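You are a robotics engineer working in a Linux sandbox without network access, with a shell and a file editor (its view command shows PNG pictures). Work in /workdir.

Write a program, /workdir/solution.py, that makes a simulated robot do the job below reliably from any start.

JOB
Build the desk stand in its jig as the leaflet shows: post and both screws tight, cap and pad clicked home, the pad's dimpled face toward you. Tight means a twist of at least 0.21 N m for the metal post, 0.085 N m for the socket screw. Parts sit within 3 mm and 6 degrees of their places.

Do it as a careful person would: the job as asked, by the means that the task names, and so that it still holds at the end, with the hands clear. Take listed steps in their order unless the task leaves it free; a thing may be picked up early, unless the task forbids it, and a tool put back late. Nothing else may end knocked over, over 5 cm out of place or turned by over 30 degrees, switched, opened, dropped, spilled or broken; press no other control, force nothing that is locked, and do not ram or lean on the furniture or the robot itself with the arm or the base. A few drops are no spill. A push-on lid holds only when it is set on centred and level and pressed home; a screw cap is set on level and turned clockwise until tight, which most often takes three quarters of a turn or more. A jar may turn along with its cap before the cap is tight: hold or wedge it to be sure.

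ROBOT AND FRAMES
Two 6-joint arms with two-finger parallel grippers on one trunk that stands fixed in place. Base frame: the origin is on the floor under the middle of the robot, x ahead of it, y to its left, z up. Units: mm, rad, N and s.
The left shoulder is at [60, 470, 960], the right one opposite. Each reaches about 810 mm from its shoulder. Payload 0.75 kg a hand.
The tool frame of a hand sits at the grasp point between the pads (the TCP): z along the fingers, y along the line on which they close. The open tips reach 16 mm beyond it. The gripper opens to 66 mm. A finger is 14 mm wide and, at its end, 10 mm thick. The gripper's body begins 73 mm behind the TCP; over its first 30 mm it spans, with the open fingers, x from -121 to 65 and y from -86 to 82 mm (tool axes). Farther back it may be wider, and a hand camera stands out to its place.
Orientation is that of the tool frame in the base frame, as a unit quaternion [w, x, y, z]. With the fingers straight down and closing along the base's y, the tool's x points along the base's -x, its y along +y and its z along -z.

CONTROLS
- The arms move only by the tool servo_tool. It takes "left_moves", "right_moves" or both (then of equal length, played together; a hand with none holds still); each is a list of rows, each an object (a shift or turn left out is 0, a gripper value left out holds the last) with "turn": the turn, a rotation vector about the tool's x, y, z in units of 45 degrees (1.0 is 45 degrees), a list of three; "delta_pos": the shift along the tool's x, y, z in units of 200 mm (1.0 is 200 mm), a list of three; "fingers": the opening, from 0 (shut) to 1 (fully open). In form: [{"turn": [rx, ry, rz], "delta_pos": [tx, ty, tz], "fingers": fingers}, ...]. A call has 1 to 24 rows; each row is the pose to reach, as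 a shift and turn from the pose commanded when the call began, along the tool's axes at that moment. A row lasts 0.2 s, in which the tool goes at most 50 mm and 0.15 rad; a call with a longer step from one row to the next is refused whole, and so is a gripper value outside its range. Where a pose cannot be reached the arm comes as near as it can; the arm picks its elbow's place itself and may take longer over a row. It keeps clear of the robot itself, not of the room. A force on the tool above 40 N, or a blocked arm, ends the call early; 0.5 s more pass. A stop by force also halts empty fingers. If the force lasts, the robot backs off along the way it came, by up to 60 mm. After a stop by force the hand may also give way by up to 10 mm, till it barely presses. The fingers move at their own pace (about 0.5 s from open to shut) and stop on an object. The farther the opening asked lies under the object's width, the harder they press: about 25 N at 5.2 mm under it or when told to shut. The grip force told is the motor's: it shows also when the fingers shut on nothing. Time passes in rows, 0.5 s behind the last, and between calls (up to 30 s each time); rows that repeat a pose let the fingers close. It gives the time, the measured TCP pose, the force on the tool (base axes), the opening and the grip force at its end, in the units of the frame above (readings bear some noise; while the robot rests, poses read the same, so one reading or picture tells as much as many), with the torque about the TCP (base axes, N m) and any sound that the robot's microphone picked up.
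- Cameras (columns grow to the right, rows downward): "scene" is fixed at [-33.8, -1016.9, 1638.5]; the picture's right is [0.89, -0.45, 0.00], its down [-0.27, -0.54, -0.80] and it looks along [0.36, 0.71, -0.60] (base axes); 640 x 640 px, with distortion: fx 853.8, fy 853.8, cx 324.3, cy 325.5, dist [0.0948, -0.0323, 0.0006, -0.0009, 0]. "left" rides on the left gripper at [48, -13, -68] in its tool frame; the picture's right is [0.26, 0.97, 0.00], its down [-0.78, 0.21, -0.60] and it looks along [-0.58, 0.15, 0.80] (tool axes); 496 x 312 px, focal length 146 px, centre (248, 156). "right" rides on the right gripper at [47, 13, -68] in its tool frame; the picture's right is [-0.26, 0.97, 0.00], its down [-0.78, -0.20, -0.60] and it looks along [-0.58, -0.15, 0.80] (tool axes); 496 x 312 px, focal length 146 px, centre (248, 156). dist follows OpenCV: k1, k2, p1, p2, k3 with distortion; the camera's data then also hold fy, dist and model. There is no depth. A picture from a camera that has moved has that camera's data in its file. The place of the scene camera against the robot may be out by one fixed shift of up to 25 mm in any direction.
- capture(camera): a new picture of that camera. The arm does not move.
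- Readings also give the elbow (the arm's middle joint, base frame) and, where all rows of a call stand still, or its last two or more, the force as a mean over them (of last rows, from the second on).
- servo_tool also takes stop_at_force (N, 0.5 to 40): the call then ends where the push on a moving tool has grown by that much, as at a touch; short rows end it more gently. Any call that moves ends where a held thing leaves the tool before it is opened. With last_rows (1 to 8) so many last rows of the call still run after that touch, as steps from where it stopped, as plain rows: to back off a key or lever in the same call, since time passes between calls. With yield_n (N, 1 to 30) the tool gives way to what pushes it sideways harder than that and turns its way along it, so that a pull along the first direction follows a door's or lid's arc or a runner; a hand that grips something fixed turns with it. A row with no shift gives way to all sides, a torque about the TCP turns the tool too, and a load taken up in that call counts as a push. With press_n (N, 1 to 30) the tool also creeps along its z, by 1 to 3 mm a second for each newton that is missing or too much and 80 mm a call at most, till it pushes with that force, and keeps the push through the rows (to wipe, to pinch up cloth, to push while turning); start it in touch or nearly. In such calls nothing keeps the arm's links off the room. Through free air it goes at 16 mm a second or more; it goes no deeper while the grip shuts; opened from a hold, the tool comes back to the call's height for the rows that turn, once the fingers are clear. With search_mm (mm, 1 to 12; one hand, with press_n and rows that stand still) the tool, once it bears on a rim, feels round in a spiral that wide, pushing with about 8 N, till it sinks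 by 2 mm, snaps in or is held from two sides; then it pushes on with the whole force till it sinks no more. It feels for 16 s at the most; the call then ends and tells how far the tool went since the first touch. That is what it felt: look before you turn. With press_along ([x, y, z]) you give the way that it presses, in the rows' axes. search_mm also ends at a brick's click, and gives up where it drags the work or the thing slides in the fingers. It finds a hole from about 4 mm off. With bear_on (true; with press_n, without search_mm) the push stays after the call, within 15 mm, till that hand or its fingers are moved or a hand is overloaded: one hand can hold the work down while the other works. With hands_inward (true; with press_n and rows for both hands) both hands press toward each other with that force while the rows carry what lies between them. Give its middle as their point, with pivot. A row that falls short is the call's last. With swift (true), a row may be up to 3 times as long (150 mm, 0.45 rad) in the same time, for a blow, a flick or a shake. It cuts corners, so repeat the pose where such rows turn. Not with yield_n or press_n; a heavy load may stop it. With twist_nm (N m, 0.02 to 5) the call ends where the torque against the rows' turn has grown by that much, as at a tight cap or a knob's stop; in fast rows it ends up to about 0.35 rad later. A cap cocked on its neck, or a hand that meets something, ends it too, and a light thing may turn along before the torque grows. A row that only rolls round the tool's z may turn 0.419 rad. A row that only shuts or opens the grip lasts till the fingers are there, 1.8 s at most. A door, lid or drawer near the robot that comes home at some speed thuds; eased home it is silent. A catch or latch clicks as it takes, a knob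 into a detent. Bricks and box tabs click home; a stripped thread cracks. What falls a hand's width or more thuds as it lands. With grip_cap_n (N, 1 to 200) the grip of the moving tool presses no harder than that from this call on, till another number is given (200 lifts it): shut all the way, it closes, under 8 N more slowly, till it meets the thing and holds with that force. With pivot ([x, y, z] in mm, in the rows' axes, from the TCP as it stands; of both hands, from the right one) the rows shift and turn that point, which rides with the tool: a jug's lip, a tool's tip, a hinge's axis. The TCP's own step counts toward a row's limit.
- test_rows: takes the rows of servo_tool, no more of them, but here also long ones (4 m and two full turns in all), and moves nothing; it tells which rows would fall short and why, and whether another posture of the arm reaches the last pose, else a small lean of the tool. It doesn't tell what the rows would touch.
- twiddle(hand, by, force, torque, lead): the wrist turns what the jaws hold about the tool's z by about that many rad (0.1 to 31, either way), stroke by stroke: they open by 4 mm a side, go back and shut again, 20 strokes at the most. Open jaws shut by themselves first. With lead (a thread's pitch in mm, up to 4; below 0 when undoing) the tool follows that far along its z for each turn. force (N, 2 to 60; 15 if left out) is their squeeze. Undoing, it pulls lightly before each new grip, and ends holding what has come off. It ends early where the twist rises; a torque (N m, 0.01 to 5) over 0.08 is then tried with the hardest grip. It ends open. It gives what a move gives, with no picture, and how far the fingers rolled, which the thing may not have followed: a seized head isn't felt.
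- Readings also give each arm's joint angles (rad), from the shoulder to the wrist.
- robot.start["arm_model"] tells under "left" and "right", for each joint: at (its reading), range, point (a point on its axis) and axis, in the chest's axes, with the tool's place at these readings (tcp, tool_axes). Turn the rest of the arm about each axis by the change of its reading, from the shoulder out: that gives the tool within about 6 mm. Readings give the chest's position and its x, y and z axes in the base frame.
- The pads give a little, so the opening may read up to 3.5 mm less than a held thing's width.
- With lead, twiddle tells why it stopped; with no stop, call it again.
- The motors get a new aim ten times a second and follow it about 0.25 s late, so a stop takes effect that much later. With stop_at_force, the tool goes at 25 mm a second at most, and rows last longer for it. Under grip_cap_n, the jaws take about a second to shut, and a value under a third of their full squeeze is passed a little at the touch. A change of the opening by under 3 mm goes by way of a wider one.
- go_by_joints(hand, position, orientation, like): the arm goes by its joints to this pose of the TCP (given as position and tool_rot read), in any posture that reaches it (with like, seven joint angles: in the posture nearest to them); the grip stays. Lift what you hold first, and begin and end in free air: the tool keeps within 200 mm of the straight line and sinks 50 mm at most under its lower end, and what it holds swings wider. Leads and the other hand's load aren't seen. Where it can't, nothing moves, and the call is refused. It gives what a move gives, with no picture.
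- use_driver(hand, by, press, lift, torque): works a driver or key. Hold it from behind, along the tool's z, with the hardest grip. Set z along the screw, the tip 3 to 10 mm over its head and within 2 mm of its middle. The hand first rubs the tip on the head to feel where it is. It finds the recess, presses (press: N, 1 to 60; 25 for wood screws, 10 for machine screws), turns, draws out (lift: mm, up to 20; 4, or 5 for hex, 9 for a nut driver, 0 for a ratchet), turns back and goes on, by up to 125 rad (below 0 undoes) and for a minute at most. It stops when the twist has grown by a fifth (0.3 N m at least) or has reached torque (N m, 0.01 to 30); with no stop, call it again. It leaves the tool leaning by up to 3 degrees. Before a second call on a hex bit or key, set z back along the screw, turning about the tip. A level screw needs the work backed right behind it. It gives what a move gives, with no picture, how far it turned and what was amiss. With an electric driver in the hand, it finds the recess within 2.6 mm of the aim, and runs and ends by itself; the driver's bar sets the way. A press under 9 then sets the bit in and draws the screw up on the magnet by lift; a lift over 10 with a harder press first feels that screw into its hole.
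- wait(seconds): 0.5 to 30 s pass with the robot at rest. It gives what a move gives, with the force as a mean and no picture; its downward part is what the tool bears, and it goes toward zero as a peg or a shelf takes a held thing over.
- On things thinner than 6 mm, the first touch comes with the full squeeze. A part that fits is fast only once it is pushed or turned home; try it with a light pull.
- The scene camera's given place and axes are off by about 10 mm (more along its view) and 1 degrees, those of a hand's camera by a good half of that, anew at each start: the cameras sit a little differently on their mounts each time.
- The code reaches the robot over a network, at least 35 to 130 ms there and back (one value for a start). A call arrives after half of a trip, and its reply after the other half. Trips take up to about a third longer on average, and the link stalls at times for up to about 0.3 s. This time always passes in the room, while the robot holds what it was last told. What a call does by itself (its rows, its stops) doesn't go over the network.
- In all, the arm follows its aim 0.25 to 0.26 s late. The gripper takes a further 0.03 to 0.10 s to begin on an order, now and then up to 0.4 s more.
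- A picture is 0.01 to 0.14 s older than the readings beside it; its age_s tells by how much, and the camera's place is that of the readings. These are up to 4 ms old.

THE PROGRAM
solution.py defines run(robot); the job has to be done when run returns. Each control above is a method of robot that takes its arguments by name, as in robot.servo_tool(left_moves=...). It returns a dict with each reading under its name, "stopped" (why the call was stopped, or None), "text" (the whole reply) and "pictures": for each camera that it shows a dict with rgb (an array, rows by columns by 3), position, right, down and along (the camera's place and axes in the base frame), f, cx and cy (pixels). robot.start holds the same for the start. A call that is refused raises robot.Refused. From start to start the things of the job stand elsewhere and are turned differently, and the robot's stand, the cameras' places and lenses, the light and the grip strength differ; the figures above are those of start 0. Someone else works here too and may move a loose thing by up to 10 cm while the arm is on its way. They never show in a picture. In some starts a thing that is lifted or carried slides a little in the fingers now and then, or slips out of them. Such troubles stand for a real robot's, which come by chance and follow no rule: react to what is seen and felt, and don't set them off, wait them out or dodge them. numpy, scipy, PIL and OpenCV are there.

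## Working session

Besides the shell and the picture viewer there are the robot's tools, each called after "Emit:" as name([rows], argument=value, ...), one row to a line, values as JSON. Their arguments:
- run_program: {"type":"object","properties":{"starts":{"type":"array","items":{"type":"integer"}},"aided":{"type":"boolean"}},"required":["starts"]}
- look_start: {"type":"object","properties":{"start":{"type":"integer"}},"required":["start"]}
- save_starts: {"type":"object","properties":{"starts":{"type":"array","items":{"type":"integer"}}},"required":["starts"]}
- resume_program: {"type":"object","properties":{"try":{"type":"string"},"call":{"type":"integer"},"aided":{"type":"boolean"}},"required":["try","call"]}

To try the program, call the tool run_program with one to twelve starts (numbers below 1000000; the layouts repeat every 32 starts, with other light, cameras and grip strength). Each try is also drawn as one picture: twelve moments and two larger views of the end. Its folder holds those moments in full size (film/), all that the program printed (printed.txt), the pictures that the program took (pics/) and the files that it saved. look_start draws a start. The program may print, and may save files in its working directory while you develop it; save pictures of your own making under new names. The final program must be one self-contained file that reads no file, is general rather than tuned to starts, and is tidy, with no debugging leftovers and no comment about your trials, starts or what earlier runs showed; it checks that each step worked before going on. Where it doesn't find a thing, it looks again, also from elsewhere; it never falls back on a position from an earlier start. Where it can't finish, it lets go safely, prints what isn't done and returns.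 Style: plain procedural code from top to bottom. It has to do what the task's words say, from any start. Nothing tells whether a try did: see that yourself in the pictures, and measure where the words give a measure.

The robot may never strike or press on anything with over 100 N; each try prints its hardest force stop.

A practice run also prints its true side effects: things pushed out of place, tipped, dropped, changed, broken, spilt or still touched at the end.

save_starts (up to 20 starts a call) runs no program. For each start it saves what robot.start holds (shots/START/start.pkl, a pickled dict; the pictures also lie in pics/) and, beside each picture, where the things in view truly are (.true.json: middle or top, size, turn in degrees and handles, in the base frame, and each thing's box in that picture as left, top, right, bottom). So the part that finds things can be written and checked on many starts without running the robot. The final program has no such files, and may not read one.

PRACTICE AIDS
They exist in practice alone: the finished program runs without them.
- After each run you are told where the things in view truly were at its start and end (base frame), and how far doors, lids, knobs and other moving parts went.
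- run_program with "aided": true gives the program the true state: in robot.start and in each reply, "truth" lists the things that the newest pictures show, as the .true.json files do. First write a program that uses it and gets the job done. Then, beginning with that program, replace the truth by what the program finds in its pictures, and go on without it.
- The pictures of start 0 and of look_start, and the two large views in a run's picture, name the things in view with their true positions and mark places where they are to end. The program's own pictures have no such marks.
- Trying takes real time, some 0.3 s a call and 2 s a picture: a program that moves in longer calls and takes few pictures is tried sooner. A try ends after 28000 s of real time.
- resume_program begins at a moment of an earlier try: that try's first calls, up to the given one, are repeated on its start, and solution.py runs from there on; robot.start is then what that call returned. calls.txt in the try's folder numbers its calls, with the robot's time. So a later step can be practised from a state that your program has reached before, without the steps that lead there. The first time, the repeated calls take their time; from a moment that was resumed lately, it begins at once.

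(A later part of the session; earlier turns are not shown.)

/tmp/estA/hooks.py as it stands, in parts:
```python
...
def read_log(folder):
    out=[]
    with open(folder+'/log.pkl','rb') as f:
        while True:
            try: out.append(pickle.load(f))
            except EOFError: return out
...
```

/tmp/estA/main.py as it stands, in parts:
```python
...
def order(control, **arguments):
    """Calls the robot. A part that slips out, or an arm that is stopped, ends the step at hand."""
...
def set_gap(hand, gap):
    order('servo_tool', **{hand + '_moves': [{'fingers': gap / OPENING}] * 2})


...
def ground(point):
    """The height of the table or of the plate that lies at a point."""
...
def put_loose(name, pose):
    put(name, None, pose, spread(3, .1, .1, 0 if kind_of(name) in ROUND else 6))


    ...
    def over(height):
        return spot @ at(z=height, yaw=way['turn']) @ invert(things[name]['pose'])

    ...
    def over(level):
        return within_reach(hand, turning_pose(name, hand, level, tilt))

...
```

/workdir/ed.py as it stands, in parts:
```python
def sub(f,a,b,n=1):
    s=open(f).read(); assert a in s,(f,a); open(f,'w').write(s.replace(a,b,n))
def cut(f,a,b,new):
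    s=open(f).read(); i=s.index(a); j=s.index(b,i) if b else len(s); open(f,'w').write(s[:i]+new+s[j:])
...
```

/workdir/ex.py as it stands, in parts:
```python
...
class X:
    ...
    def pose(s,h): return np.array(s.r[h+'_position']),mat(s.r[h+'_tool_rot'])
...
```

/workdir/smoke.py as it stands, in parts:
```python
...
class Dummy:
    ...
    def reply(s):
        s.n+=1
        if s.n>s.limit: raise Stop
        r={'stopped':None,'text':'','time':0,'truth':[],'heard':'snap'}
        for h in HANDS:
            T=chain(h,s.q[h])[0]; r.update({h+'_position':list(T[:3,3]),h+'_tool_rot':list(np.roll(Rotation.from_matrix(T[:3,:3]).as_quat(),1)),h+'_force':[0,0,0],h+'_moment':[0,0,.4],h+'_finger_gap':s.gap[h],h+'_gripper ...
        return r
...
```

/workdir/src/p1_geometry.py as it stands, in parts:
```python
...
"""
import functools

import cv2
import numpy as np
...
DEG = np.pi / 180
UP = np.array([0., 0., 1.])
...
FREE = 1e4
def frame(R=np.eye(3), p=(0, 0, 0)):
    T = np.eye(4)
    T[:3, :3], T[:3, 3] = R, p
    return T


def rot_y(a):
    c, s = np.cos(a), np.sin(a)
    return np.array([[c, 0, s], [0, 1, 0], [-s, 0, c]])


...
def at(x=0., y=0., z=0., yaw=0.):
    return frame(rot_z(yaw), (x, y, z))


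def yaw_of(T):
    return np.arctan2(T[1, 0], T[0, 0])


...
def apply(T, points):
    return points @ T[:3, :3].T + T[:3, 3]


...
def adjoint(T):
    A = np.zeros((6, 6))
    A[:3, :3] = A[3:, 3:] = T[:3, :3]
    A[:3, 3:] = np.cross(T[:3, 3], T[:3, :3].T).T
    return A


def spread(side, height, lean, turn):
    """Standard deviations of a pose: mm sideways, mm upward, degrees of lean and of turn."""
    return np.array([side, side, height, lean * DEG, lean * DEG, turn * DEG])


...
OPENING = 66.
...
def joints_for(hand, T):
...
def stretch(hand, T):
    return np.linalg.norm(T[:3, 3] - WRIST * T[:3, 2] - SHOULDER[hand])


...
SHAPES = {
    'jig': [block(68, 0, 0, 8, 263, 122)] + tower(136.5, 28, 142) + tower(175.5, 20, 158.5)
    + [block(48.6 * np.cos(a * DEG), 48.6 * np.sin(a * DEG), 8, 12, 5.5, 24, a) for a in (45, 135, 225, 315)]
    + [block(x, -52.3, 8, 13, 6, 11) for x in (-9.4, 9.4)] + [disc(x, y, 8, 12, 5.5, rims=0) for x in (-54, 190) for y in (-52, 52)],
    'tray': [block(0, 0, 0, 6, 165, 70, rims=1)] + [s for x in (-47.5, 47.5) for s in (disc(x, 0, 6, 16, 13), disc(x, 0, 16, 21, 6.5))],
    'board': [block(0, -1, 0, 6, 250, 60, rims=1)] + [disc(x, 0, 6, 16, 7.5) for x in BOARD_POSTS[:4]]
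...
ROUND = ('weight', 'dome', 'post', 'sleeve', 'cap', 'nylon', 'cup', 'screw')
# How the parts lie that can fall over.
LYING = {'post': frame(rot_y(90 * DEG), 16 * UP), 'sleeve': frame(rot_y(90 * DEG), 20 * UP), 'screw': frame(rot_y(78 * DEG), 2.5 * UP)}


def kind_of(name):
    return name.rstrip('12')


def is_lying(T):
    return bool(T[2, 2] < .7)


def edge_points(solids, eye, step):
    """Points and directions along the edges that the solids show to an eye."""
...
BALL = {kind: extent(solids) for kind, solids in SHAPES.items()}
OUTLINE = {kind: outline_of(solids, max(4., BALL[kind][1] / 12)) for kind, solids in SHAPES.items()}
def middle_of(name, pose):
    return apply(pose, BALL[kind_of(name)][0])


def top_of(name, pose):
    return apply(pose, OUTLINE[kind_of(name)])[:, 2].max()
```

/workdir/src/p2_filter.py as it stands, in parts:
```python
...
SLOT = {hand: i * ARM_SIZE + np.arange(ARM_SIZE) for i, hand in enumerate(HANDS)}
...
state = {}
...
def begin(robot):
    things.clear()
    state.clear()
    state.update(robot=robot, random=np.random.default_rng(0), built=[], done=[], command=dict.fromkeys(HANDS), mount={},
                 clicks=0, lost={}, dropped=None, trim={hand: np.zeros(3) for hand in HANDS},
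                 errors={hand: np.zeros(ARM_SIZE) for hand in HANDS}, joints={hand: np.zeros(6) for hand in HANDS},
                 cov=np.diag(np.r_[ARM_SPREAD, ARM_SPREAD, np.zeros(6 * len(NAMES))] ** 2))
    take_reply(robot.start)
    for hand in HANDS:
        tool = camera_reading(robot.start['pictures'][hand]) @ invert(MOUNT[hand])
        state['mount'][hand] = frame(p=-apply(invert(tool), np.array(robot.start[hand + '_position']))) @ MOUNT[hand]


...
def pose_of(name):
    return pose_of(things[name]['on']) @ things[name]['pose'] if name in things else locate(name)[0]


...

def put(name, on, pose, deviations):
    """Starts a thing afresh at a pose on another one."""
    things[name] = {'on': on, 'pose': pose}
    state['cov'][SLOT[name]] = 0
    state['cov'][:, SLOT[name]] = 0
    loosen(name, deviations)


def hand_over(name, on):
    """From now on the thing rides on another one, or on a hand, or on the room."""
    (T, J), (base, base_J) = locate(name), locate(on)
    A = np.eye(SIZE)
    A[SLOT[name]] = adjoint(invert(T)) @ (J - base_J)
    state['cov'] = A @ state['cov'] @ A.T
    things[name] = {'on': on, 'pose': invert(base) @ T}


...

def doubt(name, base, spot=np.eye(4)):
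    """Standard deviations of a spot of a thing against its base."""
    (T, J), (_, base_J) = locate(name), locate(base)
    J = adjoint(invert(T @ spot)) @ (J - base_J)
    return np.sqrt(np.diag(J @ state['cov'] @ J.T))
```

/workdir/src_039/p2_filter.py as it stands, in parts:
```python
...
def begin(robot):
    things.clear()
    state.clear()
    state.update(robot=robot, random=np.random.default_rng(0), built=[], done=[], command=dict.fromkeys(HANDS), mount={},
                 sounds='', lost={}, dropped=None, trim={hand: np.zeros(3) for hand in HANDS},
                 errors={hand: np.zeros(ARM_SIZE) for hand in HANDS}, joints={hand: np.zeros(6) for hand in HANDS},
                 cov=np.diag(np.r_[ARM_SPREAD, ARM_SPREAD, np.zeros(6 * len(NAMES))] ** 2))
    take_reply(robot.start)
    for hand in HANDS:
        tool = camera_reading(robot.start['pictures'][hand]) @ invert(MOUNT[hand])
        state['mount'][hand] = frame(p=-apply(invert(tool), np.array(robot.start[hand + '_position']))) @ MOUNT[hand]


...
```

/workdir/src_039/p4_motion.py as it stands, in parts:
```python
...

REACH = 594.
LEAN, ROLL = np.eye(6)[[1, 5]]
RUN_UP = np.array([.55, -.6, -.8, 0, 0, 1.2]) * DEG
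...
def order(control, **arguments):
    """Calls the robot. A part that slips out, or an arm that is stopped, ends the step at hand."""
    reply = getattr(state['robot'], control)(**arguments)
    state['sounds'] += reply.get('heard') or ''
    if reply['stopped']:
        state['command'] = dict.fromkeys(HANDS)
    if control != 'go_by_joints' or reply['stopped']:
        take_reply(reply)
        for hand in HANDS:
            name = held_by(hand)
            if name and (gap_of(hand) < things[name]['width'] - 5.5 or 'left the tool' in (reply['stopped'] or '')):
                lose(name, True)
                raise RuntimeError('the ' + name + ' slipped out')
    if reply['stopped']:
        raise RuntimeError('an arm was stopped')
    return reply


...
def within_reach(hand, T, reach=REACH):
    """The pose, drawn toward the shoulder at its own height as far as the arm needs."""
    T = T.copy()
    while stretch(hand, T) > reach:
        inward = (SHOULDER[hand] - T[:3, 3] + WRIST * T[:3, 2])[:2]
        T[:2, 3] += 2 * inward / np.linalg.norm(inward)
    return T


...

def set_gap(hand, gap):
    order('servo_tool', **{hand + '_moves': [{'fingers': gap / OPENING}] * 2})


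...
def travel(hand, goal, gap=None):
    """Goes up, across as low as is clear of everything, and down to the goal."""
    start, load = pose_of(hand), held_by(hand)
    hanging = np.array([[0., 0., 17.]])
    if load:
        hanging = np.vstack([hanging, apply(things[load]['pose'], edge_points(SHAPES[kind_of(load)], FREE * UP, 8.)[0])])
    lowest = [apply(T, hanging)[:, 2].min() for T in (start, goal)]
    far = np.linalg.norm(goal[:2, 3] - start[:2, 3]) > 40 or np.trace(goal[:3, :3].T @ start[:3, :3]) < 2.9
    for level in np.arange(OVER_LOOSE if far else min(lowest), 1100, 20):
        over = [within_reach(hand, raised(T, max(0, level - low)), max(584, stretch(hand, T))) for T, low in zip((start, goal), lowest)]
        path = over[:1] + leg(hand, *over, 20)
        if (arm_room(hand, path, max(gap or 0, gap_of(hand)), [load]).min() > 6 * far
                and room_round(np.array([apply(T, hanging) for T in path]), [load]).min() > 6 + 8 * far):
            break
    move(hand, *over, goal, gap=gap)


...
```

```bash
cd /workdir && cat tracer.py sol_full.py smoke.py /tmp/sol_smoke.py build.py ed.py; cat pl.sh plshow.py; ls /tmp/estA /tmp/estB
```

```text
"""dev only: tracing and checkpoints"""
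import os,pickle,cv2,numpy as np,main as M,hooks,dbg,sys,time
from main import *
np.set_printoptions(suppress=True,precision=2,linewidth=220)
VERB={'out':False}
LOG={}
CAP={'end':1e9,'all':2600,'part':520,'troubles':4}
class Enough(BaseException): pass
def n(): return state['robot'].n
def log(*a,end='\n'):
    if 'f' not in LOG: LOG['f']=open('trace.txt','w')
    print(*a,end=end,file=LOG['f'],flush=True)
    if VERB['out']: print(*a,end=end)
def note(*a): log(f"[{n()}]",*a)
def say(*a): print(f"[{n()}]",*a,flush=True); note('##',*a) if not VERB['out'] else None
def f1(v): return '('+' '.join('%.1f'%x for x in v)+')'
last={}
T0=time.time()
def where(hand):
    x=held_by(hand)
    return f1(above_seat(x)) if x in SEATS and SEATS[x][0] in state['built']+['jig'] and np.linalg.norm(above_seat(x)[:2])<20 else ''
def true(name):
    c=[(P,t) for k,P,t in dbg.true_poses(state['robot'].truth or []) if k==kind_of(name)]
    if not c or name not in things: return ''
    E=pose_of(name); P,t=min(c,key=lambda c:np.linalg.norm(c[0][:3,3]-E[:3,3]))
    return 'est%s err%s tilt %d%s'%(E[:3,3].round().astype(int),f1(E[:3,3]-P[:3,3]),t,'' if kind_of(name) in ROUND else ' yaw %.0f/%.0f'%(yaw_of(E)/DEG,yaw_of(P)/DEG))
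def wrap_fn(name):
    def deco(f):
        g=getattr(M,name); setattr(M,name,lambda *a,**k: f(g,*a,**k))
    return deco
@wrap_fn('snapshot')
def _(g,hand):
    last['view']=g(hand); return last['view']
@wrap_fn('track')
def _(g,view,name,least=.25):
    r=g(view,name,least)
    if r and least<1: last.setdefault('sup',{})[name]=r['support']
    if r and least>1: last.setdefault('try',[]).append(r['support'])
    return r
@wrap_fn('track_all')
def _(g,view,name):
    last['sup']={}; s=g(view,name); hand=view['hand']
    t=' '.join(f"{a}:{b:.2f}" for a,b in last['sup'].items() if a==name or b<.25); last['s']=s
    x=held_by(hand)
    if x: T=things[x]['pose']; t+=f" in{f1(T[:3,3])} lean{f1(pose_of(x)[:2,2]/DEG)} {where(hand)}"
    tr=last.pop('try',[])
    if len(tr)==2 and tr[1]>=tr[0]+.05: note('SLID %.2f>%.2f'%tuple(tr),t,true(name))
    else: note('  look',hand[0],t)
    return s
@wrap_fn('order')
def _(g,control,**k):
    if state['reply']['time']>CAP['end']: raise Enough('time')
    try: r=g(control,**k)
    except BaseException as e:
        note('order',control,repr(e)[:150],state['reply'].get('heard')); raise
    if r['stopped'] or r.get('heard'):
        h=k.get('hand') or ('left' if 'left_moves' in k else 'right')
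        note(control,(r['stopped'] or '')[:70],r.get('heard') or '','F',r[h+'_force'],'gap',r[h+'_finger_gap'],where(h))
    return r
@wrap_fn('settle')
def _(g,hand,goal,spot,*a,**k):
    n0=n(); r=g(hand,goal,spot,*a,**k)
    if not VERB['out']: note('  settle',(n()-n0)//3,f1(-miss_of(hand,goal,spot)),'trim',f1(state['trim'][hand]),'stretch %.0f'%stretch(hand,goal))
    return r
@wrap_fn('sink')
def _(g,hand,d):
    r=g(hand,d); log('s%.0f:%.1f'%(d,r),end=' '); return r
@wrap_fn('wiggle')
def _(g,hand,a,b):
    w=where(hand); r=g(hand,a,b); note(w,'wiggle %.1f: %.1f'%(a,r),where(hand)); return r
@wrap_fn('line_up')
def _(g,name,hand,shift):
    w=where(hand); g(name,hand,shift); note(w,'lined',where(hand))
@wrap_fn('glide')
def _(g,hand,*a):
    g(hand,*a); note('glide',where(hand))
@wrap_fn('wind_up')
def _(g,hand,torque):
    last['tw']=[]; r=g(hand,torque); note('wind_up %.3f'%torque,r,' '.join('%.2f'%x for x in last.pop('tw'))); return r
@wrap_fn('twist_on')
def _(g,*a):
    r=g(*a); last.get('tw',[]).append(r); return r
def tru(*keys): return [(t['name'][:3],[int(c) for c in t['centre']],t['tilt'],int(t['yaw'])) for t in state['robot'].truth or [] if t['name'][:5] in keys and t['centre'][2]>800]
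@wrap_fn('roll_to')
def _(g,hand,aim,roll,pace):
    q=roll_of(hand); z=pose_of(hand)[:3,3]; F=state['reply'][hand+'_gripper_force']; r=g(hand,aim,roll,pace)
    if roll>q: note('stroke %.2f gap %.1f F %.0f d%s z %.1f M %.2f'%(roll_of(hand)-q,gap_of(hand),F,f1(pose_of(hand)[:3,3]-z),z[2]-16.5,twist_on(hand)),tru('socke','arm c','metal'))
    return r
@wrap_fn('plan_carry')
def _(g,name,*a):
    way,spot=g(name,*a); state['width']=way['width']
    note('PLAN',name,way['hand'],'cost %.1f'%way['cost'],'tilt',round(np.arccos(-way['grip'][2,2])/DEG),'w',way['width'],'' if spot is None else 'relay %s'%spot[:2,3].round()); return way,spot
@wrap_fn('approach')
def _(g,name,way):
    r=g(name,way); note('approach',name,r,'%.2f'%last['s'],true(name)); return r
for fn in ('pick','bring','set_down','let_go','tighten','enter','lower','press_home','find_again'):
    def f(g,name,*a,fn=fn):
        r=g(name,*a); h=[x for x in HANDS if held_by(x)]
        note(fn,name,'' if r is None else r,'%.2f lie%s'%(last['s'],f1(to_twist(invert(seat_of(name))@pose_of(name))/[1,1,1,DEG,DEG,DEG])) if fn=='let_go' else '',(where(h[0])+' gap %.1f'%gap_of(h[0])) if h else '',true(name))
        if fn in('bring','let_go','set_down'): shot(fn+'_'+name)
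        if fn=='bring': state['way']=a[0]; save(name+'_hover')
        return r
    wrap_fn(fn)(f)
@wrap_fn('persist')
def _(g,step,*a):
    CAP['end']=min(CAP['all'],state['reply']['time']+CAP['part']*(1.5 if a and a[0] in THREADS else 1))
    r=g(step,*a); save(a[0] if a else step.__name__); return r
def save(tag):
    pickle.dump(({k:v for k,v in state.items() if k!='robot'},dict(things),n()),open(f'ck_{tag}.pkl','wb')); note('CK',tag,'%.0f %.0f'%(state['reply']['time'],time.time()-T0))
def restore(robot,path):
    s,t,k=pickle.load(open(path,'rb')); state.clear(); state.update(lost={},done=[],dropped=None); state.update(s); things.clear(); things.update(t)
    state['robot']=hooks.Recorder(robot,k) if not isinstance(robot,hooks.Replay) else robot
def shot(tag,crop=(130,0,370,190)):
    if 'view' in last and not os.environ.get('NOSHOT'): cv2.imwrite(f'o_{n():04d}_{tag}.jpg',dbg.overlay(last['view'],crop=crop,S=3)[...,::-1])
_print=print
def _p(*a,**k):
    note('!!',*a); _print(f'[{n()}]',*a,**k); CAP['troubles']-=1
    if CAP['troubles']<=0: raise Enough('troubles')
def guard(f,*a):
    try: f(*a)
    except Enough as e: note('!! ENOUGH',e); _print('enough',e,n(),len(state['done']))
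M.print=_p
import sys,os; os.environ['OPENBLAS_NUM_THREADS']='1'; sys.path.insert(0,'/workdir')
import main as M, hooks
import tracer as tr
def run(robot):
    tr.guard(M.run,hooks.Recorder(robot))
"""dev only: runs solution.py on a kinematic dummy to catch plain errors"""
import os,sys,pickle,io,contextlib,traceback,time
os.environ['OPENBLAS_NUM_THREADS']='1'
import numpy as np, main as M
from main import *
class Stop(BaseException): pass
class Dummy:
    class Refused(Exception): pass
    def __init__(s,limit):
        s.start=pickle.load(open('/workdir/shots/0/start.pkl','rb')); s.n=0; s.limit=limit; s.gap={h:66. for h in HANDS}; s.T=None
    def init(s):
        if s.T is None: s.q={h:state['joints'][h].copy() for h in HANDS}; s.T={h:chain(h,s.q[h])[0] for h in HANDS}
    def go(s,h,T):
        s.T[h]=T; a=joints_for(h,T); lag,band=friction(s.q[h]); s.q[h]=np.clip(s.q[h],a+lag-band,a+lag+band)
    def reply(s):
        s.n+=1
        if s.n>s.limit: raise Stop
        r={'stopped':None,'text':'','time':0,'truth':[],'heard':'snap'}
        for h in HANDS:
            T=chain(h,s.q[h])[0]; r.update({h+'_position':list(T[:3,3]),h+'_tool_rot':list(np.roll(Rotation.from_matrix(T[:3,:3]).as_quat(),1)),h+'_force':[0,0,0],h+'_moment':[0,0,.4],h+'_finger_gap':s.gap[h],h+'_gripper_force':25,h+'_joint angles':list(np.insert(s.q[h],2,0))})
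        return r
    def servo_tool(s,**k):
        s.init()
        for h in HANDS:
            T0=s.T[h]
            for w in k.get(h+'_moves',[]):
                s.go(h,T0@from_twist(np.r_[np.array(w.get('delta_pos',[0,0,0]))*200,np.array(w.get('turn',[0,0,0]))*45*DEG]))
                if 'fingers' in w: s.gap[h]=w['fingers']*66 or state.get('width',20)
        return s.reply()
    def go_by_joints(s,hand,position,orientation,like=None):
        s.init(); s.go(hand,frame(Rotation.from_quat(np.roll(orientation,-1)).as_matrix(),position)); return s.reply()
    def wait(s,seconds): s.init(); return s.reply()
    def capture(s,camera):
        s.init(); s.n+=1; p=dict(s.start['pictures'][camera]); C=chain(camera,s.q[camera])[0]@state['mount'][camera]
        p.update(rgb=np.full_like(p['rgb'],120),position=C[:3,3],right=C[:3,0],down=C[:3,1],along=C[:3,2]); return {'pictures':{camera:p},'stopped':None}
os.environ['NOSHOT']='1'
if len(sys.argv)<4: M.track=lambda *a,**k:{'support':.6}
import solution
os.makedirs('/tmp/smoke',exist_ok=True); os.chdir('/tmp/smoke'); out=io.StringIO(); t=time.time()
try:
    with contextlib.redirect_stdout(out): solution.run(Dummy(int(sys.argv[1]) if len(sys.argv)>1 else 400))
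except Stop: pass
except Exception: traceback.print_exc(limit=-3)
print(out.getvalue()[-int(sys.argv[2]) if len(sys.argv)>2 else -300:],'%.0f s'%(time.time()-t))
import sys,os; os.environ['OPENBLAS_NUM_THREADS']='1'; sys.path.insert(0,'/workdir')
import main as M, hooks
import tracer as tr
def run(robot):
    tr.restore(robot,'/workdir/runs/038_start0/ck_find_all.pkl')
    tr.CAP['troubles']=40
    M.state['reply']['time']=0
    def f():
        M.persist(M.clear_jig)
        M.build(M.SEATS)
        M.persist(M.withdraw)
    tr.guard(f)
import glob,sys
src=''.join(open(f).read() for f in sorted(glob.glob('/workdir/src/p*.py')))
open('/workdir/main.py','w').write(src.rstrip()+'\n')
def sub(f,a,b,n=1):
    s=open(f).read(); assert a in s,(f,a); open(f,'w').write(s.replace(a,b,n))
def cut(f,a,b,new):
    s=open(f).read(); i=s.index(a); j=s.index(b,i) if b else len(s); open(f,'w').write(s[:i]+new+s[j:])
g,k,v,m,f,h,j=['src/p%d_%s.py'%(i+1,n) for i,n in enumerate('geometry filter sight motion finding handling job'.split())]
#!/bin/bash
# pl.sh TAG [script]
python ${2:-play.py} /tmp/$1_a.pkl 039_start0 039_start2 039_start4 039_start7 039_start9 & python ${2:-play.py} /tmp/$1_b.pkl 039_start1 039_start6 039_start10 039_start11; wait
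python plshow.py $1
import sys,pickle,numpy as np
np.set_printoptions(suppress=True,precision=1,linewidth=170,floatmode='fixed',sign=' ')
rows=[r for x in 'ab' for r in pickle.load(open(f'/tmp/{sys.argv[1]}_{x}.pkl','rb'))]
print('part n | theta sight up right horiz z  (mean | sd | worst lateral) first pecks; later pecks rms lateral')
for k in dict.fromkeys(r[2].rstrip('12') for r in rows):
    X=np.array([r[4] for r in rows if r[2].rstrip('12')==k and r[3]]); Y=np.array([r[4] for r in rows if r[2].rstrip('12')==k and not r[3]]).reshape(-1,6)
    print('%-7s%2d'%(k,len(X)),X.mean(0),X[:,1:].std(0),'%.1f'%np.hypot(X[:,3],X[:,4]).max(),len(Y),'%.1f'%np.sqrt((Y[:,3:5]**2).sum(1).mean()) if len(Y) else '')
    if k in sys.argv[2:]:
        for r in rows:
            if r[2].rstrip('12')==k and r[3]: print('    ',r[0][9:],r[1],r[2],r[4])
/tmp/estA:
dbg.py
dev.py
hooks.py
main.py
out.txt
pl.sh
play.py
plshow.py
runs

/tmp/estB:
dbg.py
dev.py
hooks.py
main.py
pl.sh
play.py
plshow.py
runs
```

```bash
cd /workdir; cat t16.py sv.py
```

```text
from sv import *
import pickle,resource
for run in sys.argv[1:]:
    views,T=load_views(run); t=time.time(); sc=survey(views)
    pickle.dump(({k:v for k,v in state.items() if k!='robot'},dict(things)),open(f'/tmp/sv_{run}.pkl','wb'))
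    true=[np.array(x['centre']) for x in T if 'socket' in x['name']]
    J=invert(pose_of('jig'))
    print(run,'%.0fs %dMB'%(time.time()-t,resource.getrusage(0).ru_maxrss/1000),[x.astype(int).tolist() for x in true])
    print('   ',' '.join(('*' if any(np.linalg.norm((p[:3,3]-x)[:2])<10 for x in true) else '')+'%d,%d,%d(j%d,%d)'%(*p[:3,3],*apply(J,p[:3,3])[:2]) for p in sc[:8]),flush=True)
"""dev only: loads the survey views of a logged run"""
import os; os.environ['OPENBLAS_NUM_THREADS']='1'
import main as M, hooks, dbg, time, sys, cv2; cv2.setNumThreads(1)
from main import *
def load_views(run,upto=52):
    R=hooks.Replay('runs/'+run); begin(R); screws={}
    for hand in HANDS: seat_camera(view_from(hand,R.start['pictures'][hand]))
    views=[]; T=[]
    for n,name,kw,r in R.log:
        if n>upto: break
        if name in('capture','start'):
            for t in r.get('truth') or []:
                if not any(t['name']==u['name'] and np.linalg.norm(np.subtract(t['centre'],u['centre']))<3 for u in T): T.append(t)
        if name=='capture':
            h=kw['camera']; v=view_from(h,hooks.with_rgb('',n,r)['pictures'][h]); set_joints(h,v['joints']); p=pose_of(h)[:3,3]; views.append(dict(v,middling=p[0]<400 and abs(p[1])<130,n=n))
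        elif name!='start' and 'refused' not in r and name!='go_by_joints': take_reply(r)
    return views,T
import pickle
def at_picture(run,n,names=FIXTURES):
    s,t=pickle.load(open(f'/tmp/sv_{run}.pkl','rb')); state.clear(); things.clear(); state.update(s); things.update(t)
    for m,name,kw,r in hooks.read_log('runs/'+run):
        if m>n: break
        if name=='capture' and m==n:
            h=kw['camera']; v=view_from(h,hooks.with_rgb('',n,r)['pictures'][h]); set_joints(h,v['joints'])
            for _ in range(2):
                for x in names: track(v,x)
            return v
        if name in('servo_tool','wait') and 'refused' not in r: take_reply(r)
def unproject(v,px,name,z):
    C=invert(pose_of(name))@locate_camera(v['hand'])[0]; d=C[:3,:3]@np.r_[(np.array(px)-v['centre'])/v['f'],1]
    return C[:3,3]+d*(z-C[2,3])/d[2]
def flat(v,name,z,box,S=5):
    xs,ys=np.arange(box[0],box[1],1/S),np.arange(box[3],box[2],-1/S); G=np.dstack([*np.meshgrid(xs,ys),np.full((len(ys),len(xs)),z)])
    im=sample(v['rgb'],project(v,apply(invert(locate_camera(v['hand'])[0])@pose_of(name),G)),cv2.INTER_CUBIC)
    for x in range(-300,300,10):
        if box[0]<=x<box[1]: cv2.line(im,(int((x-box[0])*S),0),(int((x-box[0])*S),len(ys)),(255,0,0) if x%50==0 else (0,0,255),1)
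        if box[2]<=x<box[3]: cv2.line(im,(0,int((box[3]-x)*S)),(len(xs),int((box[3]-x)*S)),(255,0,0) if x%50==0 else (0,0,255),1)
    return im
```

```bash
cd /workdir && grep -h "slipped\|left the tool" runs/039_start*/trace.txt | cut -c1-160 | head; echo; grep -c SLID runs/039_start*/trace.txt | tr '\n' ' '; python - <<'E'
import hooks,collections
c=collections.Counter()
for s in (0,2,7,9):
    for n,name,kw,r in hooks.read_log('runs/039_start%d'%s):
        if r.get('heard'): c[name,r['heard']]+=1
        if name=='capture': k=set(r)
print(c); print(k)
E
cat /tmp/estA/out.txt; cat hooks.py
```

```text
[641] order wait RuntimeError('the nylon1 slipped out') None
[641] !! Trouble: the nylon1 slipped out
[771] order servo_tool RuntimeError('the nylon2 slipped out') None
[771] !! Trouble: the nylon2 slipped out
[1322] order servo_tool RuntimeError('the screw2 slipped out') None
[1322] !! Trouble: the screw2 slipped out
[692] order servo_tool RuntimeError('the nylon1 slipped out') thud
[692] !! Trouble: the nylon1 slipped out

runs/039_start0/trace.txt:0 runs/039_start1/trace.txt:6 runs/039_start10/trace.txt:3 runs/039_start11/trace.txt:1 runs/039_start2/trace.txt:1 runs/039_start4/trace.txt:0 runs/039_start6/trace.txt:0 runs/039_start7/trace.txt:1 runs/039_start9/trace.txt:4 Counter({('go_by_joints', 'snap'): 3, ('go_by_joints', 'pop'): 3, ('wait', 'snap'): 2, ('servo_tool', 'thud'): 1})
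{'taken', 'stopped', 'text', 'pictures', 'truth'}
part n | theta sight up right horiz z  (mean | sd | worst lateral) first pecks; later pecks rms lateral
weight 18 [42.2 -0.2  0.6  0.0  0.3  0.6] [ 1.1  0.6  0.7  1.0  0.6] 3.7 3 3.5
dome    9 [34.5 -0.6  0.7 -0.1  0.4  1.0] [ 1.2  0.6  0.9  1.0  0.8] 3.4 4 0.8
post    9 [43.5  0.9 -0.4 -0.3  0.4 -0.9] [ 0.8  0.7  0.3  0.6  0.8] 1.3 0 
sleeve  9 [41.5  1.4  0.2  0.1  1.2 -0.9] [ 1.1  0.6  0.3  0.5  1.0] 1.8 0 
collar  9 [27.7 -1.2  0.3  0.1 -0.1  1.2] [ 1.2  0.5  0.7  0.5  1.3] 1.6 0 
cap     9 [31.0 -1.3  0.9 -0.3  0.1  1.7] [ 0.9  0.7  0.7  0.5  1.0] 1.6 0 
nylon  12 [62.2 -0.7  0.4  0.2 -0.4  0.7] [ 1.7  0.6  0.7  1.5  1.0] 2.8 6 2.1
arm     8 [35.8 -0.5 -0.4 -0.0 -0.2  0.3] [ 1.3  0.9  0.7  1.0  1.3] 2.2 1 0.2
cup    10 [46.6  0.0  0.6 -0.3  0.3  0.4] [ 0.9  0.7  0.5  0.4  1.1] 1.1 1 1.1
holder  3 [23.1  0.5 -0.2 -0.1  0.0 -0.5] [ 0.5  0.6  0.5  0.7  0.4] 1.0 0 
screw   5 [20.1 -0.5  0.5 -0.1  0.3  0.6] [ 1.0  0.5  1.1  0.7  0.9] 2.0 21 1.3
pad     2 [31.5  3.3 -0.6  1.8  1.2 -3.1] [ 0.1  0.3  1.3  0.8  0.2] 3.7 1 4.2
"""dev only: records calls, replays them offline"""
import pickle, os, json, cv2, numpy as np
from PIL import Image
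class Refused(Exception): pass
class Recorder:
    def __init__(s,robot,first=0):
        s.robot=robot; s.start=robot.start; s.Refused=robot.Refused; s.n=first; s.file=open('log.pkl','wb'); s.truth=robot.start.get('truth')
        s.dump('start',{},robot.start)
    def dump(s,name,k,r):
        if r is not None:
            r=dict(r)
            if r.get('pictures') and name!='start': r['pictures']={c:dict(p,rgb=None,png=cv2.imencode('.png',p['rgb'],[cv2.IMWRITE_PNG_COMPRESSION,1])[1]) for c,p in r['pictures'].items()}
        pickle.dump((s.n,name,k,r),s.file); s.file.flush()
    def __getattr__(s,name):
        def call(**k):
            s.n+=1
            try: r=getattr(s.robot,name)(**k)
            except s.Refused as e:
                s.dump(name,k,{'refused':str(e)}); raise
            if r.get('truth'): s.truth=r['truth']
            s.dump(name,k,r); return r
        return call
def read_log(folder):
    out=[]
    with open(folder+'/log.pkl','rb') as f:
        while True:
            try: out.append(pickle.load(f))
            except EOFError: return out
def with_rgb(folder,n,r):
    r=dict(r)
    if r.get('pictures'):
        r['pictures']={c:(p if p['rgb'] is not None else dict(p,rgb=cv2.imdecode(p['png'],1))) for c,p in r['pictures'].items()}
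    return r
class Diverged(BaseException): pass
class Replay:
    Refused=Refused
    def __init__(s,folder,after=None):
        s.folder=folder; s.log=read_log(folder); s.start=s.log[0][3]; s.i=0; s.n=s.log[0][0]; s.truth=s.start.get('truth')
        if after is not None: s.i=[l[0] for l in s.log].index(after); s.n=after
    def __getattr__(s,name):
        def call(**k):
            s.i+=1
            if s.i>=len(s.log) or s.log[s.i][1]!=name: raise Diverged(s.n)
            s.n,_,_,r=s.log[s.i]
            if 'refused' in r: raise Refused(r['refused'])
            if r.get('truth'): s.truth=r['truth']
            return with_rgb(s.folder,s.n,r)
        return call
```

```bash
cd /workdir && cat > /tmp/e1.py <<'E'
import sys; sys.path.insert(0,'/workdir')
from ed import *
# ---- p1
sub(g,"""# How the parts lie that can fall over.
LYING = {'post': frame(rot_y(90 * DEG), 16 * UP), 'sleeve': frame(rot_y(90 * DEG), 20 * UP), 'screw': frame(rot_y(78 * DEG), 2.5 * UP)}
""","""# How the parts lie that can fall over, with their middle over the origin.
LYING = {'post': frame(rot_y(90 * DEG), (-55.5, 0, 16)), 'sleeve': frame(rot_y(90 * DEG), (-40, 0, 20)),
         'screw': frame(rot_y(78 * DEG), (-8.8, 0, 2.5))}
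""")
sub(g,"import functools\n","import functools\nimport itertools\n")
sub(g,"""def top_of(name, pose):
    return apply(pose, OUTLINE[kind_of(name)])[:, 2].max()
""","""def top_of(name, pose):
    return apply(pose, OUTLINE[kind_of(name)])[:, 2].max()


def levelled(name, pose):
    \"\"\"The pose nearest to a given one in which a part stands or lies level.\"\"\"
    if not is_lying(pose) or kind_of(name) not in LYING:
        return at(*pose[:3, 3], yaw_of(pose))
    lie = LYING[kind_of(name)]
    level = at(yaw=np.arctan2(pose[1, 2], pose[0, 2])) @ lie
    return at(*middle_of(name, pose) - middle_of(name, level)) @ level
""")
# ---- p2
sub(k,"clicks=0, lost={}","sounds='', lost={}")
sub(k,"""def put(name, on, pose, deviations):
""","""def shift_doubt(name, pose, side, turn, height=.1):
    \"\"\"The covariance of a loose thing that may have shifted and turned on the ground.\"\"\"
    A = adjoint(frame(pose[:3, :3].T, BALL[kind_of(name)][0]))
    return A @ np.diag(spread(side, height, height, turn * (is_lying(pose) or kind_of(name) not in ROUND)) ** 2) @ A.T


def loosen_on_ground(name, side, turn, height=.1):
    state['cov'][np.ix_(SLOT[name], SLOT[name])] += shift_doubt(name, pose_of(name), side, turn, height)


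def put(name, on, pose, deviations):
""")
sub(k,"""def hand_over(name, on):""","""def put_loose(name, pose, height=.1):
    put(name, None, pose, np.zeros(6))
    loosen_on_ground(name, 3, 6, height)


def hand_over(name, on):""")
cut(k,"def doubt(name, base",None,"")
s=open(k).read().rstrip('\n')+'\n\n\n'; open(k,'w').write(s)
# ---- p4
sub(m,"""    state['sounds'] += reply.get('heard') or ''
""","""    state['sounds'] += reply.get('heard') or ''
""")
sub(m,"""    T = T.copy()
    while stretch(hand, T) > reach:
        inward""","""    T = T.copy()
    for _ in range(200):
        if stretch(hand, T) <= reach and joints_for(hand, T)[1] < SHOULDER_STOP:
            break
        inward""")
sub(m,"REACH = 594.\n","REACH, SHOULDER_STOP = 594., 1.22\n")
sub(m,"""def set_gap(hand, gap):
    order('servo_tool', **{hand + '_moves': [{'fingers': gap / OPENING}] * 2})
""","""def set_gap(hand, gap, force=200):
    order('servo_tool', grip_cap_n=force, **{hand + '_moves': [{'fingers': gap / OPENING}] * 2})
""")
sub(m,"edge_points(SHAPES[kind_of(load)], FREE * UP, 8.)[0]","OUTLINE[kind_of(load)]")
E
python /tmp/e1.py; grep -n "doubt(" src/*.py *.py | grep -v "^main\|^m039\|shift_doubt" | head; tail -c 300 src/p2_filter.py; tail -c 100 src/p1_geometry.py | cat -A | tail -4; head -c 200 src/p3_sight.py
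```

```text
t1.py:25:    print(n,e,round(yaw_of(T)/DEG,1),doubt(n,None)[:2],len(S[n]),np.percentile(S[n],[0,10,50,90]))
viations):
    """Tells the filter that a spot of a thing lies at a place of its base, within the deviations."""
    (T, J), (B, base_J) = locate(name), locate(base)
    T, B = T @ spot, B @ place
    correct(adjoint(invert(B)) @ (J - base_J), np.diag(deviations ** -2.), -to_twist(invert(B) @ T))


[1, 2], pose[0, 2])) @ lie$
    return at(*middle_of(name, pose) - middle_of(name, level)) @ level$
$
$
# ---------------------------------------------------------------- seeing

def project(view, points):
    """Pixels of points given in the camera's frame."""
    return view['f'] * points[..., :2] / n
```

```bash
cd /workdir && grep -l "screw2 slipped" runs/039_start*/trace.txt; f=$(grep -l "screw2 slipped" runs/039_start*/trace.txt); grep -B22 -A6 "order.*screw2 slipped" $f | cut -c1-200; cat play.py
```

```text
runs/039_start4/trace.txt
[1283]   look r cup2:0.48 in(5.1 -0.0 17.6) lean(0.1 0.5) 
[1283] pick cup2    gap 20.9 est[536 -73 791] err(-1.0 3.6 -0.8) tilt 0
[1285]   look r cup2:0.52 in(4.9 0.1 18.2) lean(1.5 0.7) (1.0 0.8 28.4)
[1287]   look r cup2:0.51 in(4.9 0.1 18.3) lean(1.1 0.7) (1.6 0.6 14.0)
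[1287] bring cup2   (1.6 0.6 14.0) gap 20.9 est[ 366 -180  935] err(-0.1 2.2 -0.8) tilt 1
[1287] CK cup2_hover 1911 2996
[1293]   settle 2 (-0.1 0.2 0.6) trim (-0.9 -0.1 -0.8) stretch 406
[1294]   look r cup2:0.55 in(5.0 0.1 18.3) lean(0.9 0.5) (0.6 0.0 8.6)
[1294] (1.6 0.6 14.0) lined (0.6 0.0 8.6)
s4:5.9 s4:1.9 s2:0.1 s2:0.2 [1302] enter cup2 True  (0.4 -0.3 0.4) gap 20.9 est[ 364 -181  922] err(-0.6 2.4 -0.4) tilt 2
[1305]   look r sleeve:0.23 cup2:0.62
[1305] let_go cup2 True 0.62 lie(0.3 0.4 -0.0 0.2 0.4 15.3)  est[ 365 -181  921] err(-0.4 2.3 -0.9) tilt 0
[1305] CK cup2 1933 3033
[1305] PLAN screw2 right cost 8.2 tilt 42 w 9.6 
[1307]   look r screw2:0.35
[1308]   look r screw2:0.35
[1310]   look r screw2:0.42
[1310] approach screw2 True 0.42 est[534  55 753] err(169.4 148.8 -146.1) tilt 0
[1312]   look r board:0.23 screw2:0.50
[1318]   settle 2 (0.4 -0.1 0.6) trim (-0.9 1.5 2.4) stretch 574
[1321]   look r board:0.05 screw2:0.29 in(16.9 0.5 25.5) lean(1.1 -1.0) 
[1321] pick screw2    gap 9.3 est[533  53 770] err(168.1 146.9 -128.9) tilt 0
[1322] order servo_tool RuntimeError('the screw2 slipped out') None
[1322] !! Trouble: the screw2 slipped out
[1323]   look r board:0.01 screw2:0.12
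[1327]   look r board:0.00 screw2:0.22
[1328]   look r board:0.00 screw2:0.26
[1330]   look r board:0.00 screw2:0.22
[1330] approach screw2 False 0.22 est[ 366 -181  924] err(1.0 -87.2 25.4) tilt 0
"""dev only: open-loop replay of a run's filter events with the present code; prints held-to-seat errors"""
import sys,os,pickle,time; os.environ['OPENBLAS_NUM_THREADS']='1'
import hooks,cv2,numpy as np,main as M,dbg; cv2.setNumThreads(1)
from main import *
OFF={k:np.array(o) for k,o in dbg.OFF.values()}; NAME={k:n for n,(k,o) in dbg.OFF.items()}
def err(name,truth):
    k=kind_of(name)
    if k not in OFF or name not in things: return None
    e=apply(pose_of(name),-OFF[k]); c=[e-np.array(t['centre']) for t in truth or [] if t['name']==NAME[k]]
    c=[x for x in c if np.linalg.norm(x)<16]
    return min(c,key=np.linalg.norm) if c else None
def play(run,on,stop=None,first=None):
    R=hooks.Replay('runs/'+run); EV=pickle.load(open(f'runs/{run}/events.pkl','rb'))
    s,t,k=pickle.load(open(f'runs/{run}/ck_{first or "find_all"}.pkl','rb')); state.clear(); things.clear(); state.update(s); things.update(t); state['robot']=R
    if hasattr(M,'upgrade'): M.upgrade()
    for fn,a,kw,i,built in EV:
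        if R.log[i][0]<k or (R.log[i][0]==k and fn in('look','is_seated','take_reply') and first and 0): continue
        R.i=i; R.n=R.log[i][0]
        if stop and R.n>stop: break
        if fn[0] in '<>': on(fn,a,kw,R); continue
        state['built']=built
        try:
            if fn=='take_reply':
                if 'left_position' in R.log[i][3]: take_reply(R.log[i][3])
            else:
                if on('?'+fn,a,kw,R) is False: continue
                r=getattr(M,fn)(*a,**kw); on(fn,a,r,R)
        except hooks.Diverged: break
def rel(name,R):
    hand=things[name]['on']; base=SEATS[name][0]
    if kind_of(name)=='screw' : base='cup'+name[-1]
    if base=='foot' and name=='post': base='dome'
    if base=='post' and name!='sleeve': base='sleeve'
    if name=='cup1': base='collar'
    if name=='cup2': base='arm'
    a,b=err(name,R.truth),err(base,R.truth)
    if a is None or b is None: return None
    d=a-b; s=pose_of(name)[:3,3]+BALL[kind_of(name)][0][2]*UP-locate_camera(hand)[0][:3,3]; s/=np.linalg.norm(s)
    h=s*[1,1,0]/np.hypot(*s[:2]); r=np.cross(h,UP)
    return np.r_[np.arccos(-s[2])/DEG,d@s,d@np.cross(r,s),d@r,d@h,d[2]]
if __name__=='__main__':
    rows=[]
    for run in sys.argv[2:]:
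        seen=set()
        def on(fn,a,r,R):
            if fn=='<line_up' and a[0] in things and things[a[0]]['on'] in HANDS:
                x=rel(a[0],R)
                if x is not None: rows.append((run,R.n,a[0],a[0] not in seen,x)); seen.add(a[0])
        play(run,on)
    pickle.dump(rows,open(sys.argv[1],'wb'))
```

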